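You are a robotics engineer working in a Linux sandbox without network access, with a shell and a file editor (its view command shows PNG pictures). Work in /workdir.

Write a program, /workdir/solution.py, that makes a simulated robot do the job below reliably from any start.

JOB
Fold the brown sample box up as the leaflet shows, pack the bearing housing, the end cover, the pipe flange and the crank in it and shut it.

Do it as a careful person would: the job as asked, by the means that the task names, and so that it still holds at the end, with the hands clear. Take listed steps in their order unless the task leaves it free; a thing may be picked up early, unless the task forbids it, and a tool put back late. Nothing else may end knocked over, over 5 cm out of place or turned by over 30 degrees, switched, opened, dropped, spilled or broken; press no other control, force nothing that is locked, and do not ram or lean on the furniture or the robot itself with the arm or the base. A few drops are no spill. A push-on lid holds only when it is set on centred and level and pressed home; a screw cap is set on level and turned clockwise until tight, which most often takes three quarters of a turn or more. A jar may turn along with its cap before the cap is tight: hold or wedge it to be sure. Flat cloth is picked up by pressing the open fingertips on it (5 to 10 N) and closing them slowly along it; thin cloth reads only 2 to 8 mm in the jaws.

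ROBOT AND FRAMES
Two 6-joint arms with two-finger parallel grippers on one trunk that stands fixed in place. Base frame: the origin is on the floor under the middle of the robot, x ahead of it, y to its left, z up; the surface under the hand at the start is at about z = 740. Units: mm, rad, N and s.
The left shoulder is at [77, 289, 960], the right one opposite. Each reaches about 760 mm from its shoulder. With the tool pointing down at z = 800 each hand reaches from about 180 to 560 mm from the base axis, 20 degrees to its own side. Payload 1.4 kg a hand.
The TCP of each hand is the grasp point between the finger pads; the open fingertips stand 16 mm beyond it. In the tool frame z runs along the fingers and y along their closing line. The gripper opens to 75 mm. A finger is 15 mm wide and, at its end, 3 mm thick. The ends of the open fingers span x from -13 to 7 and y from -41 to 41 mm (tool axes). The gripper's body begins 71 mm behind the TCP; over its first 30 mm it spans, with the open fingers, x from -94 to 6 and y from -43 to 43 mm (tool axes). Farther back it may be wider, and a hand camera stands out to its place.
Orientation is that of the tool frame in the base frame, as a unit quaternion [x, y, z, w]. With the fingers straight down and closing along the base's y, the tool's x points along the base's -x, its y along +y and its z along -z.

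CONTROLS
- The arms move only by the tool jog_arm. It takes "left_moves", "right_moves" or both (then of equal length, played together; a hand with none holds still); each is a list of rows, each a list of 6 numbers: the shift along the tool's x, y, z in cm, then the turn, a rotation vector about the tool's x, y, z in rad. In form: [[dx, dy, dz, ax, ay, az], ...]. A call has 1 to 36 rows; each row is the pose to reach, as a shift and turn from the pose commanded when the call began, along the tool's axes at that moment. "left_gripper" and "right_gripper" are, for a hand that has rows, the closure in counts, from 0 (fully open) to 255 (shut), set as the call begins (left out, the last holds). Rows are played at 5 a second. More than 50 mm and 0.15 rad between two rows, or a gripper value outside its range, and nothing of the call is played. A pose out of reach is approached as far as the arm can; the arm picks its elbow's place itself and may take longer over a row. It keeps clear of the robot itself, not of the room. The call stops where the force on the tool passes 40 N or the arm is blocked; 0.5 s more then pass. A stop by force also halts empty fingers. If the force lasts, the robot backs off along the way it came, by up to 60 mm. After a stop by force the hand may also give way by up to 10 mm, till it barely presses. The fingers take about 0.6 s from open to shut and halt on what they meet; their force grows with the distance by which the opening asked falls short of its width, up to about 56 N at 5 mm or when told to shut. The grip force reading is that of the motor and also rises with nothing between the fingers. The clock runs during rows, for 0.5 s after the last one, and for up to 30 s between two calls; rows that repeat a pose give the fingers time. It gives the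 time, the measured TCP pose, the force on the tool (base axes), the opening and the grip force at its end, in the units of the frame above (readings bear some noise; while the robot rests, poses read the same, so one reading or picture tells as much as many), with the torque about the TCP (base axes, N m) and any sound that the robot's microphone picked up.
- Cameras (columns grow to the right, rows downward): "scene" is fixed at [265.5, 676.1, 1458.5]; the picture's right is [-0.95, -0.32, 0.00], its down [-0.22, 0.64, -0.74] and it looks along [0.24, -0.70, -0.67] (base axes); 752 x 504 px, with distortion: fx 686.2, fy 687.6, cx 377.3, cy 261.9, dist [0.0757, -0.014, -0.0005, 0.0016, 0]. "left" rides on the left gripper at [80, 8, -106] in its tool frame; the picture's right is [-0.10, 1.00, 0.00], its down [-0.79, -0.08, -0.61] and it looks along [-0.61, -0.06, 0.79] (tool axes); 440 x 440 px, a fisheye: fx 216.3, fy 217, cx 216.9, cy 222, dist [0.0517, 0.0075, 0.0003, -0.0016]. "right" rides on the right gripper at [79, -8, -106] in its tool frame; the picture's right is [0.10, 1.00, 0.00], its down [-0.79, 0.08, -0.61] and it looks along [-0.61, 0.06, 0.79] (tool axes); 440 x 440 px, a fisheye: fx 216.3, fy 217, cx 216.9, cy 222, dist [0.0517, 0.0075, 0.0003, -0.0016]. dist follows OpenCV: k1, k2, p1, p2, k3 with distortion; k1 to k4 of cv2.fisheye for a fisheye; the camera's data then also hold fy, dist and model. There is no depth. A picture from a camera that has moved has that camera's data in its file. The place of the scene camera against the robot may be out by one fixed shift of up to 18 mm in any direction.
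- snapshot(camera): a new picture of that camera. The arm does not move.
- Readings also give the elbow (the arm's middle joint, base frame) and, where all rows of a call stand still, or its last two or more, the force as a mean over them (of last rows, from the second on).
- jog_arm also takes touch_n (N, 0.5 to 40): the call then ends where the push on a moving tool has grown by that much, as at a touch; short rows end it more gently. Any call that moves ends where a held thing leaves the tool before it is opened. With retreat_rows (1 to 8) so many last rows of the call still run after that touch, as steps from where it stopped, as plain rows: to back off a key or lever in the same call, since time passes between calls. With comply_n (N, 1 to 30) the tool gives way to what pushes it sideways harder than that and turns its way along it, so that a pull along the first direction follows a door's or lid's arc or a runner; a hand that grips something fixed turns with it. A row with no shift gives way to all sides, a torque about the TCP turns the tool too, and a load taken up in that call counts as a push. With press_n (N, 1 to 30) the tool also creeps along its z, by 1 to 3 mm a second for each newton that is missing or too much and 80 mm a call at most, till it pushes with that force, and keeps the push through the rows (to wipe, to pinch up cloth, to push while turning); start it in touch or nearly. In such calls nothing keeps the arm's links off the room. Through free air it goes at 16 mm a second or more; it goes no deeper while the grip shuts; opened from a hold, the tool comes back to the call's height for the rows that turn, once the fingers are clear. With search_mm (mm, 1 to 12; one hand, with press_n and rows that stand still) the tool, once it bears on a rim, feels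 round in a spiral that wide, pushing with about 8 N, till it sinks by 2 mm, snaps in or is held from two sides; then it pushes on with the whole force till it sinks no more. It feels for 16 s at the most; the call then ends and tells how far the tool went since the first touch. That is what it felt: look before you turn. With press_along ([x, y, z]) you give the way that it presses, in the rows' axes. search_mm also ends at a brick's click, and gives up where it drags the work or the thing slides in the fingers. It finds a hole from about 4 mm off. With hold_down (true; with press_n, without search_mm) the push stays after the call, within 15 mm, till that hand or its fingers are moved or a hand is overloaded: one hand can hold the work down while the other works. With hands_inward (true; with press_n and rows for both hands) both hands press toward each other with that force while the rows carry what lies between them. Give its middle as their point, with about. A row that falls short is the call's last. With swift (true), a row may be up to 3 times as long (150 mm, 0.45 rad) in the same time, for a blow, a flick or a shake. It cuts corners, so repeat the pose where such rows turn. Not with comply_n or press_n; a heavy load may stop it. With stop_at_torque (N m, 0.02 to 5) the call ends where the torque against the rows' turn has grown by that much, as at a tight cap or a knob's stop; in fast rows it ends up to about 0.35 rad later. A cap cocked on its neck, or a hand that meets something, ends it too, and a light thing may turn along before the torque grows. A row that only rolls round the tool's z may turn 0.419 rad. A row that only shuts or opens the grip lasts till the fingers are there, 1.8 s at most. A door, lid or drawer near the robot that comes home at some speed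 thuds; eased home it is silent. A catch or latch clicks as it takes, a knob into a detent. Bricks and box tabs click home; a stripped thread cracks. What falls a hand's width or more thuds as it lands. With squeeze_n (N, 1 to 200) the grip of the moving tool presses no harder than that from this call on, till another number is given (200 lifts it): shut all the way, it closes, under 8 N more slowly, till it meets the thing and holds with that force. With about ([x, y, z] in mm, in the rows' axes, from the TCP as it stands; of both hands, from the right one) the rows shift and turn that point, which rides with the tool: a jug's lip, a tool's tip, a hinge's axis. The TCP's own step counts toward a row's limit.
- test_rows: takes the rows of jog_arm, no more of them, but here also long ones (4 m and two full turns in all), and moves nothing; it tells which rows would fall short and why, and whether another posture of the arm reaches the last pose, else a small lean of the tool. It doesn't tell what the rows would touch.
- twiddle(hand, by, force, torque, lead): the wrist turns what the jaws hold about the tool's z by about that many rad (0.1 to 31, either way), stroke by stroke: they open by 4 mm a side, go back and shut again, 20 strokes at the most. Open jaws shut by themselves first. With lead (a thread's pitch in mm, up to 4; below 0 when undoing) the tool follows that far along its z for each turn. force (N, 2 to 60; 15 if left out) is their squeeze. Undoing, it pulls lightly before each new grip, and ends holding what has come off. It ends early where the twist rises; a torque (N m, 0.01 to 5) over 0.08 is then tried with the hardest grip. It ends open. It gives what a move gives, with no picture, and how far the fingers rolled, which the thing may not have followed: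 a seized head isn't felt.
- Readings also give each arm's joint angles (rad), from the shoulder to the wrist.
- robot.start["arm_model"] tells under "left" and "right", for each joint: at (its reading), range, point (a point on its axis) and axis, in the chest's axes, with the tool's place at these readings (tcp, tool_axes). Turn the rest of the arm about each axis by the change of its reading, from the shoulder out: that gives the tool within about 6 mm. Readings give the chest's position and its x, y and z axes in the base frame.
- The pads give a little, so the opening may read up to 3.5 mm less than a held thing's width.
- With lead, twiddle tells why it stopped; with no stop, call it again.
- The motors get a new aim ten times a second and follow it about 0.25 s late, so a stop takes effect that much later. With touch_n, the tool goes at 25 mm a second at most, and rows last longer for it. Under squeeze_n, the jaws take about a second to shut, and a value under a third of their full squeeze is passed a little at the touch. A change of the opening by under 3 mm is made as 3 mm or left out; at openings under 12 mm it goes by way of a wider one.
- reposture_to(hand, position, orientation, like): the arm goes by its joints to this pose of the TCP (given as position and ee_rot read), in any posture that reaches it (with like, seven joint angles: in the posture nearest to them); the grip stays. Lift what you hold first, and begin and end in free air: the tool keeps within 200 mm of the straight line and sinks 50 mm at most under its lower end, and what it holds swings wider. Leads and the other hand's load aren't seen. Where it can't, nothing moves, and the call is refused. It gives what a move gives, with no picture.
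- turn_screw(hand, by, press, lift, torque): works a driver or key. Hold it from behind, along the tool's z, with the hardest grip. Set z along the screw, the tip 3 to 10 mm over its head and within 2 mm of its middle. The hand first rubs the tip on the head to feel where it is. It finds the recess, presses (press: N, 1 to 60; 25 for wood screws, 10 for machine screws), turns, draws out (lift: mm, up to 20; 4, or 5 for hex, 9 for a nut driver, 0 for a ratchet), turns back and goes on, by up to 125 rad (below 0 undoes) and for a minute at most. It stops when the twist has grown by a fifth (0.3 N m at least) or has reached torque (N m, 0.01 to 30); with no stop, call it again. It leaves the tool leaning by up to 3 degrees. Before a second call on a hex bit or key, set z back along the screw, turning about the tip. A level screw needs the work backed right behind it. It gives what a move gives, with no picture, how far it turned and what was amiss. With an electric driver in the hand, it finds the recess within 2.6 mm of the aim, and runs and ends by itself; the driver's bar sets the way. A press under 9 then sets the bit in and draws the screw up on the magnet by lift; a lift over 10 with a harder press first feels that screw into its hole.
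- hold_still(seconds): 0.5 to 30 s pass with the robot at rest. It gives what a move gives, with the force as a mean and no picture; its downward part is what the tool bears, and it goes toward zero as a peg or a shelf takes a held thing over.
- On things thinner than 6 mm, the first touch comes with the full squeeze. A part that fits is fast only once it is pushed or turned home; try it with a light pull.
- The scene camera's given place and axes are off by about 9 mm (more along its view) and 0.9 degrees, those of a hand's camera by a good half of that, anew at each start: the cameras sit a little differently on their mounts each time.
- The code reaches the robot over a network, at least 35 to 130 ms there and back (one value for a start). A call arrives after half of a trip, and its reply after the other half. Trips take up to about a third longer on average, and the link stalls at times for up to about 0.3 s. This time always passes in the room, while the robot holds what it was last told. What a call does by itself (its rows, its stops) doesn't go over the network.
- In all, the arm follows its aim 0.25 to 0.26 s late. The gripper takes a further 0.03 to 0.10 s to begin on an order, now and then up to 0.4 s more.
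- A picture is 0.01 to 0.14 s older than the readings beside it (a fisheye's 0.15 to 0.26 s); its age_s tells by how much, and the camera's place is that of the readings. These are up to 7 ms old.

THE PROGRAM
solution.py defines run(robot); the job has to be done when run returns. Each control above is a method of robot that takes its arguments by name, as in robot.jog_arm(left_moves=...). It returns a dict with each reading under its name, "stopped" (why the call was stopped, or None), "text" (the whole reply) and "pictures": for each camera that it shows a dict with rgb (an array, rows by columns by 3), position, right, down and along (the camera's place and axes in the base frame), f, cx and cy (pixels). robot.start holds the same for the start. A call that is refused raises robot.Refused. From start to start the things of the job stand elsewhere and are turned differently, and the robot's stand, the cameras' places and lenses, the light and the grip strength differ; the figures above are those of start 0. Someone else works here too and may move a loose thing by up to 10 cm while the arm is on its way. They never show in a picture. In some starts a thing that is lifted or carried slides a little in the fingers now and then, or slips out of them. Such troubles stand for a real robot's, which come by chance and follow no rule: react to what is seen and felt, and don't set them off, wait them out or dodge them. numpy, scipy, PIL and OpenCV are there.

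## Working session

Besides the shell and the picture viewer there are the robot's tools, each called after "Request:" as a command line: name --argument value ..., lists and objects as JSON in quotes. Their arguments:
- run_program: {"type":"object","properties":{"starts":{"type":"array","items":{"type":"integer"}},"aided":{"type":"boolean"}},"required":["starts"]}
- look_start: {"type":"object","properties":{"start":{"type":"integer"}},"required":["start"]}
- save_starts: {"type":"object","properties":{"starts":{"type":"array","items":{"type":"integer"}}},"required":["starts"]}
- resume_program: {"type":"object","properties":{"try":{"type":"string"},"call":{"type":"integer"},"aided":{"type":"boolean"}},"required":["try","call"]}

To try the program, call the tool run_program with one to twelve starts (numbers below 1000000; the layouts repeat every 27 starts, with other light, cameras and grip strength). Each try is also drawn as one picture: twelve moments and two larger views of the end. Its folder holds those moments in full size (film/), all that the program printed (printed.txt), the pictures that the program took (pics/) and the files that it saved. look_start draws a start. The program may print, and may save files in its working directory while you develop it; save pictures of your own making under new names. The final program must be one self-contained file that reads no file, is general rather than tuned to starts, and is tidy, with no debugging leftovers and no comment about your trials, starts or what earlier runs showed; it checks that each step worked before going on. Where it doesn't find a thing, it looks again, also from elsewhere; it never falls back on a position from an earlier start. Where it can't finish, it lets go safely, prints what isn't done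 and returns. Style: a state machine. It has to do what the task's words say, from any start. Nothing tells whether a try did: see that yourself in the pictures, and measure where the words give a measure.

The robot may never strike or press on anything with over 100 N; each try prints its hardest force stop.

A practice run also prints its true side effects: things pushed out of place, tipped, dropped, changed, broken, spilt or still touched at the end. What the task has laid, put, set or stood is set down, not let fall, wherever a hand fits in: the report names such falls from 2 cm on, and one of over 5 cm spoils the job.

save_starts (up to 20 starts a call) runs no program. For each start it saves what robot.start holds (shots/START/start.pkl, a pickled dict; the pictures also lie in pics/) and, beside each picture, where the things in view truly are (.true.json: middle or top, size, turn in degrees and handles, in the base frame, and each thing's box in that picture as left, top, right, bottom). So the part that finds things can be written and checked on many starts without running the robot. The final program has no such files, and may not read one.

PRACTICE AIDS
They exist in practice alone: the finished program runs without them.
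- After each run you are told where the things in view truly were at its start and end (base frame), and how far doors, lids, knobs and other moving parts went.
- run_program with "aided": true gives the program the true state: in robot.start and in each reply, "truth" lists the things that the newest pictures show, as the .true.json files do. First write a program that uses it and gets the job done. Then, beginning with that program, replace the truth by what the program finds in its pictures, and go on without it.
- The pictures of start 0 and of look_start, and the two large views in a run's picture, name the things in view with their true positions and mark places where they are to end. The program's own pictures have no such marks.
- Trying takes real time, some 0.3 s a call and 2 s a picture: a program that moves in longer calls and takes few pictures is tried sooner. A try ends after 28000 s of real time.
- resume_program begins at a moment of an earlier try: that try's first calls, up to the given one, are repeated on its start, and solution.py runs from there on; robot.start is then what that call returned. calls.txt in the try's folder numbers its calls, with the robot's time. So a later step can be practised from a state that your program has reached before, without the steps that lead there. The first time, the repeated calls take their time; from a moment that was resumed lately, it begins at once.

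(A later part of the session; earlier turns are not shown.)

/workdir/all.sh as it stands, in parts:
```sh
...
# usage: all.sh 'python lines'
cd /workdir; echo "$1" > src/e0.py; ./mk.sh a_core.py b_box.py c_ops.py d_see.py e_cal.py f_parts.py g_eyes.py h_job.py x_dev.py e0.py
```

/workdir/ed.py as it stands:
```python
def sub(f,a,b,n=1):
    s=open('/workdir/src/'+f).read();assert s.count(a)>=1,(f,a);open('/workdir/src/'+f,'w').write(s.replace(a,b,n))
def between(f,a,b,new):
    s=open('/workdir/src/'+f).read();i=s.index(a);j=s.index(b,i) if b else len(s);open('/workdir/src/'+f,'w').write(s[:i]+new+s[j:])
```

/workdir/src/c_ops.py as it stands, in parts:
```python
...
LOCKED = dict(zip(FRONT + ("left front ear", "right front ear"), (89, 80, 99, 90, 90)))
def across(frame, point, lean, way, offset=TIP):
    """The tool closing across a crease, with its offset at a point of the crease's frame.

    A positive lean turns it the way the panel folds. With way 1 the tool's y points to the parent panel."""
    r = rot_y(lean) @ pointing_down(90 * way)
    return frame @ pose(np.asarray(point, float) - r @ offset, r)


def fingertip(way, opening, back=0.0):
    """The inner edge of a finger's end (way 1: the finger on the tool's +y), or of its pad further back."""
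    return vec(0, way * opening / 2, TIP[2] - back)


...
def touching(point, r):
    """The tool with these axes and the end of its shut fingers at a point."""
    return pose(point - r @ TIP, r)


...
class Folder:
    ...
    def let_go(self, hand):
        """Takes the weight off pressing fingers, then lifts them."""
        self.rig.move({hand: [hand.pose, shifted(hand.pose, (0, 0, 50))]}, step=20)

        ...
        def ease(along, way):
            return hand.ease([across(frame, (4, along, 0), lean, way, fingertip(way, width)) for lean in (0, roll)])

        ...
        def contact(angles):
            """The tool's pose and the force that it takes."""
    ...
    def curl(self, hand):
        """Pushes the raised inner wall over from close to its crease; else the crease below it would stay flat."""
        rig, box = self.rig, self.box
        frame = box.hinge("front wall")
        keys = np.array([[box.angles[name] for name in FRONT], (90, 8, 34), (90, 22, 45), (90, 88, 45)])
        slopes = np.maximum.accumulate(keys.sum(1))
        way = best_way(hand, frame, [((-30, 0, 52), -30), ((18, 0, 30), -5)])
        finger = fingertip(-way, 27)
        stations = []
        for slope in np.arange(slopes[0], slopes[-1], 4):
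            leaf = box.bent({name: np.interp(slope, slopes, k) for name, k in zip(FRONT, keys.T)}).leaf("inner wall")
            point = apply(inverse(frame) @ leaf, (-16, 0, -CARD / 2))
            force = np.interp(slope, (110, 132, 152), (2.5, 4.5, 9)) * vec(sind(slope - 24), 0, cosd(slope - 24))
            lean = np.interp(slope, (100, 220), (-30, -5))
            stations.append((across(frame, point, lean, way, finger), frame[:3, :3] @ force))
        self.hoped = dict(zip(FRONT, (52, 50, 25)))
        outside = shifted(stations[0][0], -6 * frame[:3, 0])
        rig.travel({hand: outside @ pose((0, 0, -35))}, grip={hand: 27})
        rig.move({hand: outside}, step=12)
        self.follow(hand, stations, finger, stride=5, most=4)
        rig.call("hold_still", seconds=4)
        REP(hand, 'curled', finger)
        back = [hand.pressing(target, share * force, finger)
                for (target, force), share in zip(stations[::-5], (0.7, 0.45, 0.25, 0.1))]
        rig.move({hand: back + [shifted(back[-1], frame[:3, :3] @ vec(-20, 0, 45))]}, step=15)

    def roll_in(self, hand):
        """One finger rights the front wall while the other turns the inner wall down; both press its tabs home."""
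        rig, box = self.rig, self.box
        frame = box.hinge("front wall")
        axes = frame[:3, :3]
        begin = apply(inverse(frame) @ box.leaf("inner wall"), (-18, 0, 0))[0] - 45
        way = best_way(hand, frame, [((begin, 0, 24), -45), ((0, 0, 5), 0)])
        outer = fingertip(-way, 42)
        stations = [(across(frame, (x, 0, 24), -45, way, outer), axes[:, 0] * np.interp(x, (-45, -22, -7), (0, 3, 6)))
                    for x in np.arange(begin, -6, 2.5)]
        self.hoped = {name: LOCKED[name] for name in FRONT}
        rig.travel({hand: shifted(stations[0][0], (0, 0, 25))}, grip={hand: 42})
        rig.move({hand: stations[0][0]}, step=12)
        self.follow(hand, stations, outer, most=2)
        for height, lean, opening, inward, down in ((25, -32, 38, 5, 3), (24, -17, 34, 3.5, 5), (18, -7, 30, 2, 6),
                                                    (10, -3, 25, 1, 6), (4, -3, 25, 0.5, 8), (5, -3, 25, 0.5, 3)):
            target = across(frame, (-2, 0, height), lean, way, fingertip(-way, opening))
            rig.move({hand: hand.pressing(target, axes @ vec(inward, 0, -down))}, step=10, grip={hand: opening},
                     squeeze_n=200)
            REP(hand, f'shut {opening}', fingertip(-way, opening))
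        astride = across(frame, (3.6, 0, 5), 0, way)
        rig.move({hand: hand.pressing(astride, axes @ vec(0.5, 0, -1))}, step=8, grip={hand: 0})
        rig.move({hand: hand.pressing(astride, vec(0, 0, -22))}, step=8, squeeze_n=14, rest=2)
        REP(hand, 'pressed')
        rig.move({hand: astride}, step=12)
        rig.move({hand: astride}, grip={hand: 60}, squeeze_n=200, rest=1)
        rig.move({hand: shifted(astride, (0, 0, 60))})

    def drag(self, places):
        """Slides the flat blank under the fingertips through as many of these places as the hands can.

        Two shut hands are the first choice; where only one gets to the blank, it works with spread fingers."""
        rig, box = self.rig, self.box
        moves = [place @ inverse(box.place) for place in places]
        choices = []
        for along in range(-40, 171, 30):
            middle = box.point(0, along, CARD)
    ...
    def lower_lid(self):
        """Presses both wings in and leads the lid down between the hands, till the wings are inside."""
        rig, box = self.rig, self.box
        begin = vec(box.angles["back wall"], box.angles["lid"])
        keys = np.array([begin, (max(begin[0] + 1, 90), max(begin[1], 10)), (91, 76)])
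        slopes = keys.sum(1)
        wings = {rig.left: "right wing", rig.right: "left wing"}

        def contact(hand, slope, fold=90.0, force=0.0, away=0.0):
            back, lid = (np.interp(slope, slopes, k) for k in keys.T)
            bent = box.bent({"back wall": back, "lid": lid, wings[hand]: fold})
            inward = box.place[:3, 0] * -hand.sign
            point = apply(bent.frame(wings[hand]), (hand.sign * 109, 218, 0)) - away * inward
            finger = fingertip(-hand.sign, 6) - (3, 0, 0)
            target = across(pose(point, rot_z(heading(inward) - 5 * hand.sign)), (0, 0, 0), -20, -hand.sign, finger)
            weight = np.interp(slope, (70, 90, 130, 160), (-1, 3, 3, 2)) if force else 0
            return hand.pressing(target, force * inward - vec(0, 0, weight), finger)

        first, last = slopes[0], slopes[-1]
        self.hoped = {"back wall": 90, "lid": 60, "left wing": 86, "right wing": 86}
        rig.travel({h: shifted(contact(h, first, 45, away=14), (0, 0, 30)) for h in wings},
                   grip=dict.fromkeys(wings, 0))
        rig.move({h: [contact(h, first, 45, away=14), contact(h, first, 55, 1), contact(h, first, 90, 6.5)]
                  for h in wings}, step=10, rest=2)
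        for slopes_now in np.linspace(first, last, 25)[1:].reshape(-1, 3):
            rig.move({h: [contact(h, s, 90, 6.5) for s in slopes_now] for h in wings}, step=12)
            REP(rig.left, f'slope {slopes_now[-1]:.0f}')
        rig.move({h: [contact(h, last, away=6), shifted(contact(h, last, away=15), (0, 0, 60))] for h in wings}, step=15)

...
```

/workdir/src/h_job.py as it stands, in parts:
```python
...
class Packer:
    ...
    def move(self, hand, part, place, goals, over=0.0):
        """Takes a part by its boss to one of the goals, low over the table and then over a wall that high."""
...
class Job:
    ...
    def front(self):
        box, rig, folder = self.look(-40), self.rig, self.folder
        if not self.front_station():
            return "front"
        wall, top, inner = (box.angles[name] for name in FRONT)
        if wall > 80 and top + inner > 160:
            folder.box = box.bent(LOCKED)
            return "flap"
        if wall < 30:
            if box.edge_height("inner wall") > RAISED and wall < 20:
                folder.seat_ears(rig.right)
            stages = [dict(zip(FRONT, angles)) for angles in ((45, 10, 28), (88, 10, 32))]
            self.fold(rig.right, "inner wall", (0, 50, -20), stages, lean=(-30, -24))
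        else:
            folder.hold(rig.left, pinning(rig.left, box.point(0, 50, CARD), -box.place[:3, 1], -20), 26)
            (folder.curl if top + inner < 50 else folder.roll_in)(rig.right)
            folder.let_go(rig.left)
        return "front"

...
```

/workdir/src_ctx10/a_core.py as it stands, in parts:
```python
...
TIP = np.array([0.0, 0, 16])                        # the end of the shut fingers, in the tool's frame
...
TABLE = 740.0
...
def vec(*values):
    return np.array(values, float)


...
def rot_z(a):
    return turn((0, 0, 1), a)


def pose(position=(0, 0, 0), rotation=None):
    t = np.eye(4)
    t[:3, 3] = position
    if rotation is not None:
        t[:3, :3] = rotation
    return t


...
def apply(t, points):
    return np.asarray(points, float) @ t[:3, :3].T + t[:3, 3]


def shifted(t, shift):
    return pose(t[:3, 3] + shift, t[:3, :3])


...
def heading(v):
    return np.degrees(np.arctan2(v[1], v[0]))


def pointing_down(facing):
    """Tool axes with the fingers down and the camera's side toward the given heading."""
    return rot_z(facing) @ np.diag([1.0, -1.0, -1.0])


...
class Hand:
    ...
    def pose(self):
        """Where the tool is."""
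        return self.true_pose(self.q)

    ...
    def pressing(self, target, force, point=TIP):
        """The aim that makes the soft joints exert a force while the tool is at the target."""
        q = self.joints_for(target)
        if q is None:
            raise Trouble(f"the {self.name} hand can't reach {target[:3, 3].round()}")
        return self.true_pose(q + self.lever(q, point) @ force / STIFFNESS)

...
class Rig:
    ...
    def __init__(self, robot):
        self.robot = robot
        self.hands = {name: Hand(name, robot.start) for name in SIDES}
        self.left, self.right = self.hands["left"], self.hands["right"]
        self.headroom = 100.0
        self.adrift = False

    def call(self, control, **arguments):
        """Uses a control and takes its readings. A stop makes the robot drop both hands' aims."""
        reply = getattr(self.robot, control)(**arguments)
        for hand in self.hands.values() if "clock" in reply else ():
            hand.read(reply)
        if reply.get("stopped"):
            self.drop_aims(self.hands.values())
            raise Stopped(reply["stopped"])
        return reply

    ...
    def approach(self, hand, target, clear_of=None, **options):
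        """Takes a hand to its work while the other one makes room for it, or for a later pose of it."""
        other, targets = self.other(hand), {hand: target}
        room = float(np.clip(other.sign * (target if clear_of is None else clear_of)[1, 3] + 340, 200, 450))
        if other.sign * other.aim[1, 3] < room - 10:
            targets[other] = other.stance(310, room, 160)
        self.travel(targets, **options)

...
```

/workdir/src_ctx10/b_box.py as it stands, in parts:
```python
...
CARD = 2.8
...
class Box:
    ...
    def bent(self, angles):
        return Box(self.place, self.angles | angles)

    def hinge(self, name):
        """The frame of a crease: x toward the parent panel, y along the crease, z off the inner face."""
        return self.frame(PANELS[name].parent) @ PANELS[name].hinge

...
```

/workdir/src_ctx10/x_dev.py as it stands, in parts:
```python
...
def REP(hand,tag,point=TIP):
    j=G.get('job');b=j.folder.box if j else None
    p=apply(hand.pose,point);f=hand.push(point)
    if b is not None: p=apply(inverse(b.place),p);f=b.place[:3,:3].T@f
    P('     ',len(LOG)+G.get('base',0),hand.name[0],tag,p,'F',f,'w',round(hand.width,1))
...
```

```bash
cd /workdir; cat > /tmp/e.py <<'E'
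from ed import *
sub('c_ops.py','(-16, 0, -CARD / 2))\n            force = np.interp(slope, (110, 132, 152), (2.5, 4.5, 9))','(-12, 0, -CARD / 2))\n            force = np.interp(slope, (110, 132, 152), (3, 5.5, 11))')
between('c_ops.py','''        for height, lean, opening, inward, down in (''','''    def drag(self''','''
        def close_in(height, lean, opening, inward, down):
            target = across(frame, (-2, 0, height), lean, way, fingertip(-way, opening))
            rig.move({hand: hand.pressing(target, axes @ vec(inward, 0, -down))}, step=10, grip={hand: opening},
                     squeeze_n=200)
            REP(hand, f'shut {opening}', fingertip(-way, opening))

        for stage in ((25, -32, 38, 5, 3), (24, -17, 34, 3.5, 5), (18, -7, 30, 2, 6), (10, -3, 25, 1, 6)):
            close_in(*stage)
        astride = across(frame, (3.6, 0, 5), 0, way)
        for deepest in (6.5, 3.5):
            for down in (8, 10, 12, 15):
                close_in(4, -3, 25, 0.5, down)
                if apply(hand.pose, TIP)[2] < TABLE + deepest:
                    break
            close_in(5, -3, 25, 0.5, 3)
            rig.move({hand: hand.pressing(astride, axes @ vec(0.5, 0, -1))}, step=8, grip={hand: 0}, rest=3)
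            if hand.width < 13:
                break
        for _ in range(3):
            rig.move({hand: hand.pressing(astride, vec(0, 0, -22))}, step=8, squeeze_n=14, rest=2)
            REP(hand, 'pressed')
            rig.move({hand: astride}, step=12)
            if rig.clicks or hand.width > 13:
                break
            rig.move({hand: [astride, shifted(astride, (0, 0, 7))]}, grip={hand: 14}, squeeze_n=200, rest=1)
            rig.move({hand: hand.aim}, grip={hand: 0}, rest=3)
        rig.move({hand: hand.aim}, grip={hand: 60}, squeeze_n=200, rest=1)
        rig.move({hand: shifted(astride, (0, 0, 60))})

    def press_tabs(self, hand, force):
        """Presses down on the top of the rolled wall."""
        rig, frame = self.rig, self.box.hinge("front wall")
        target = touching(apply(frame, (4, 0, 41)), pointing_down(heading(frame[:, 0]) + 90))
        target = max((target @ pose(rotation=rot_z(a)) for a in (90, -90)), key=lambda t: hand.ease([t]))
        rig.approach(hand, shifted(target, (0, 0, 15)), grip={hand: 0})
        rig.move({hand: [target, hand.pressing(target, vec(0, 0, -force))]}, step=8, rest=3)
        REP(hand, 'tabs')
        self.let_go(hand)

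''')
sub('c_ops.py','(hand.sign * 109, 218, 0)','(hand.sign * 102, 218, 0)')
sub('c_ops.py','contact(h, first, 55, 1), contact(h, first, 90, 6.5)]','contact(h, first, 55, 1), contact(h, first, 90, 12)]')
sub('c_ops.py','[contact(h, s, 90, 6.5) for s','[contact(h, s, 90, 12) for s')
sub('c_ops.py','contact(h, first, 45, away=14), (0, 0, 30))','contact(h, first, 45, away=19), (0, 0, 30))')
sub('c_ops.py','[contact(h, first, 45, away=14), contact','[contact(h, first, 45, away=19), contact')
sub('a_core.py','''        self.adrift = False

    def call''','''        self.adrift = False
        self.clicks = 0

    def call''')
sub('a_core.py','''        if reply.get("stopped"):
            self.drop''','''        self.clicks += str(reply.get("heard")).count("click")
        if reply.get("stopped"):
            self.drop''')
sub('h_job.py','''            folder.box = box.bent(LOCKED)
            return "flap"
        if wall < 30:''','''            folder.box = box.bent(LOCKED)
            for force in (20, 26, 32):
                if not rig.clicks:
                    folder.press_tabs(rig.right, force)
                    self.seen = False
            return "flap"
        if wall < 30:''')
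E
PYTHONPATH=/workdir python3 /tmp/e.py; ./all.sh "MODE.update(resume=[('073_start62',693)])"
```

```text
(no output)
```

Request:
resume_program --try "073_start62" --call 693 --aided true

```text
start 62: the program ran to its end; ended at 1442 s after 147 calls; force stops 0; side effects: none; picture: runs/074_start62/film.png
truly, at the start (base frame, mm): brown sample box middle [366.0, -108.0, 741.0], turned -91.0 degrees; bearing housing middle [260.0, 151.0, 751.0], turned -144.0 degrees; brown sample box inside top [367.0, -108.0, 743.0], turned -91.0 degrees; end cover middle [489.0, 113.0, 751.0], turned 166.0 degrees; pipe flange middle [400.0, -328.0, 752.0], turned 39.0 degrees; crank middle [310.0, -371.0, 751.0], turned 99.0 degrees; brown sample box left front ear middle [271.0, 10.0, 741.0], turned to 0.0 degrees (shut 90.0, open 0.0); brown sample box left side middle [368.0, 8.0, 741.0], turned to 0.0 degrees (shut 90.0, open 0.0); brown sample box right side middle [363.0, -224.0, 741.0], turned to 0.0 degrees (shut 90.0, open 0.0); brown sample box front wall middle [269.0, -106.0, 741.0], turned to -0.0 degrees (shut 90.0, open 0.0); brown sample box wall top middle [246.0, -105.0, 741.0], turned to 0.0 degrees (shut 90.0, open 0.0); brown sample box inner wall middle [224.0, -105.0, 741.0], turned to 0.0 degrees (shut 90.0, open 0.0); brown sample box right back ear middle [459.0, -226.0, 741.0], turned to 0.0 degrees (shut 90.0, open 0.0); brown sample box right front ear middle [266.0, -222.0, 741.0], turned to 0.0 degrees (shut 90.0, open 0.0); brown sample box left back ear middle [464.0, 6.0, 741.0], turned to 0.0 degrees (shut 90.0, open 0.0); brown sample box right lid wing middle [553.0, -218.0, 741.0], turned to 0.0 degrees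 (shut 90.0, open 0.0)
truly, at the end (base frame, mm): brown sample box middle [431.0, 28.0, 741.0], turned 87.0 degrees; bearing housing middle [407.0, 72.0, 754.0], turned -88.0 degrees; brown sample box inside top [429.0, 28.0, 743.0], turned 87.0 degrees; end cover middle [461.0, 68.0, 754.0], turned -179.0 degrees; pipe flange middle [455.0, -14.0, 755.0], turned 80.0 degrees; crank middle [400.0, -12.0, 754.0], turned 81.0 degrees; brown sample box right lid wing middle [265.0, 137.0, 803.0], turned to 62.1 degrees (shut 90.0, open 0.0); brown sample box right back ear middle [362.0, 106.0, 761.0], turned to 89.9 degrees (shut 90.0, open 0.0); brown sample box left lid wing middle [253.0, -60.0, 803.0], turned to 62.4 degrees (shut 90.0, open 0.0); brown sample box right side middle [437.0, 124.0, 761.0], turned to 90.1 degrees (shut 90.0, open 0.0); brown sample box lid flap middle [200.0, 42.0, 833.0], turned to 102.3 degrees (shut 90.0, open 0.0); brown sample box lid middle [256.0, 38.0, 790.0], turned to -2.5 degrees (shut 90.0, open 0.0); brown sample box left side middle [425.0, -68.0, 761.0], turned to 91.6 degrees (shut 90.0, open 0.0); brown sample box left back ear middle [353.0, -41.0, 760.0], turned to 88.0 degrees (shut 90.0, open 0.0); brown sample box back wall middle [337.0, 34.0, 751.0], turned to 27.7 degrees (shut 90.0, open 0.0); brown sample box wall top middle [505.0, 24.0, 781.0], turned to 80.6 degrees (shut 90.0, open 0.0)
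truly, parts that move: brown sample box left front ear turns from 90 (shut) to 0 (open) degrees: 0 at the start, -78.4 to 150.9 on the way, 89.5 at the end; brown sample box left side turns from 90 (shut) to 0 (open) degrees: 0 at the start, 0 to 160.5 on the way, 91.6 at the end; brown sample box right side turns from 90 (shut) to 0 (open) degrees: 0 at the start, 0 to 160.5 on the way, 90.1 at the end; brown sample box front wall turns from 90 (shut) to 0 (open) degrees: -0 at the start, -0.7 to 91.2 on the way, 89.3 at the end; brown sample box wall top turns from 90 (shut) to 0 (open) degrees: 0 at the start, -1.3 to 97.8 on the way, 80.6 at the end; brown sample box inner wall turns from 90 (shut) to 0 (open) degrees: 0 at the start, 0 to 109.5 on the way, 98.2 at the end; brown sample box right back ear turns from 90 (shut) to 0 (open) degrees: 0 at the start, -78.3 to 156.4 on the way, 89.9 at the end; brown sample box right front ear turns from 90 (shut) to 0 (open) degrees: 0 at the start, -78.3 to 148.5 on the way, 89.5 at the end
Not done: shutting the lid
```

```bash
cd /workdir; cat > t2.sh <<'E'
python3 tr.py "$@" | sed -E 's/ (LF|RF|LS|RS|LB|RB)[-0-9]+//g; s/ jog_//; s/ +/ /g; s/\[ /[/g; s/ z\[[^]]*\]//g; s/ w0//g; s/aim \[[^]]*\]//g'
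E
chmod +x t2.sh; grep "true (\|> \|END" runs/074*/dbg.txt | cut -c1-120; ./t2.sh 074 694 705 left right
```

```text
   > lower_lid
    true (425,15,88.6) LS92 RS90 LF90 RF90 LB88 RB90 F89 T80 I98 B33 LW58 RW61 FL102
   > lower_lid
    true (426,20,85.6) LS92 RS90 LF90 RF90 LB88 RB90 F89 T80 I98 B37 LW61 RW61 FL102
   > lower_lid
    true (426,20,86.3) LS92 RS90 LF90 RF90 LB88 RB90 F89 T81 I98 B32 LW61 RW61 FL102
   > lower_lid
    true (426,21,84.8) LS92 RS90 LF90 RF90 LB88 RB90 F89 T81 I98 B30 L-2 LW61 RW61 FL102
   > lower_lid
    true (427,19,86.9) LS92 RS90 LF90 RF90 LB88 RB90 F89 T81 I98 B27 L-2 LW62 RW62 FL102
   > lower_lid
    true (428,19,86.9) LS92 RS90 LF90 RF90 LB88 RB90 F89 T81 I98 B28 L-2 LW62 RW62 FL102
   > lower_lid
    true (428,22,85.0) LS92 RS90 LF90 RF90 LB88 RB90 F89 T81 I98 B28 L-2 LW62 RW62 FL102
   > lower_lid
    true (431,27,81.7) LS92 RS90 LF90 RF90 LB88 RB90 F89 T81 I98 B28 L-2 LW62 RW62 FL102
   > lower_lid
    true (430,23,85.7) LS92 RS90 LF90 RF90 LB88 RB90 F89 T81 I98 B28 L-2 LW62 RW62 FL102
   > lower_lid
END shut [1, 5, 3, 7, 7, 6, 5, 10, 2, 6, 11] calls 147 clock 1441.8 real 985
694 l [122.6 189.5 119.9]  F[-1. 0.4 -1.9] r [-122.6 186.7 120.7]  F[2. 0.5 -4. ] RW55 LW56 FL102 B36 
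695 l [89.7 186.3 95.8]  F[-11.4 0.2 -1.6] r [-89.7 186. 95.2]  F[11.4 0. -1.3] LW100 RW102 
696 l [90.2 159.2 121.7]  F[-10.8 0.2 -0.2] r [-89.5 160.4 120.6]  F[10.3 -0.1 0.9] L1 B50 
697 l [89.9 126.3 139. ]  F[-10.8 -0.1 -0.2] r [-90.1 127. 138.9]  F[10.9 -0.2 -0.1] RW104 L3 B62 
698 l [78.9 86.7 146.4]  F[-7.6 0.1 -1.1] r [-81.1 92.3 145.6]  F[8.3 -0.9 -1.6] LW90 B65 
699 l [47.2 45.8 152.6]  F[-0.1 0.4 -0.2] r [-46.7 46. 151.2]  F[-0.1 0.2 0.3] LW58 RW61 L-0 B33 T80 
700 l [45.1 22.1 137.8]  F[0.3 0.3 0.3] r [-43.8 22. 137.2]  F[-0.4 0.1 0.8] 
701 l [43.4 1. 119.4]  F[0. 0.3 0. ] r [-42.8 1.5 118.7]  F[0. 0. 0.4] I98 F89 
702 l [22.8 -5.9 97.4]  F[-0.3 0.2 -0. ] r [-59.4 -6.6 96.4]  F[0.5 -0.1 0.2] 
703 l [20.6 -13.2 70.9]  F[-0.1 -0. 0. ] r [-57.4 -15.5 70.4]  F[0.8 -0.4 -0.6] 
704 l [93.8 -9.7 108.8]  F[0.7 0.1 1.3] r [-128.5 -17.8 108.5]  F[-0.5 -0.4 1.1] 
705 l [155.8 40.2 169.3]  F[0.2 0.3 0.2] r [-196. 31.5 169.6]  F[0.1 -0. -0.1] 
```

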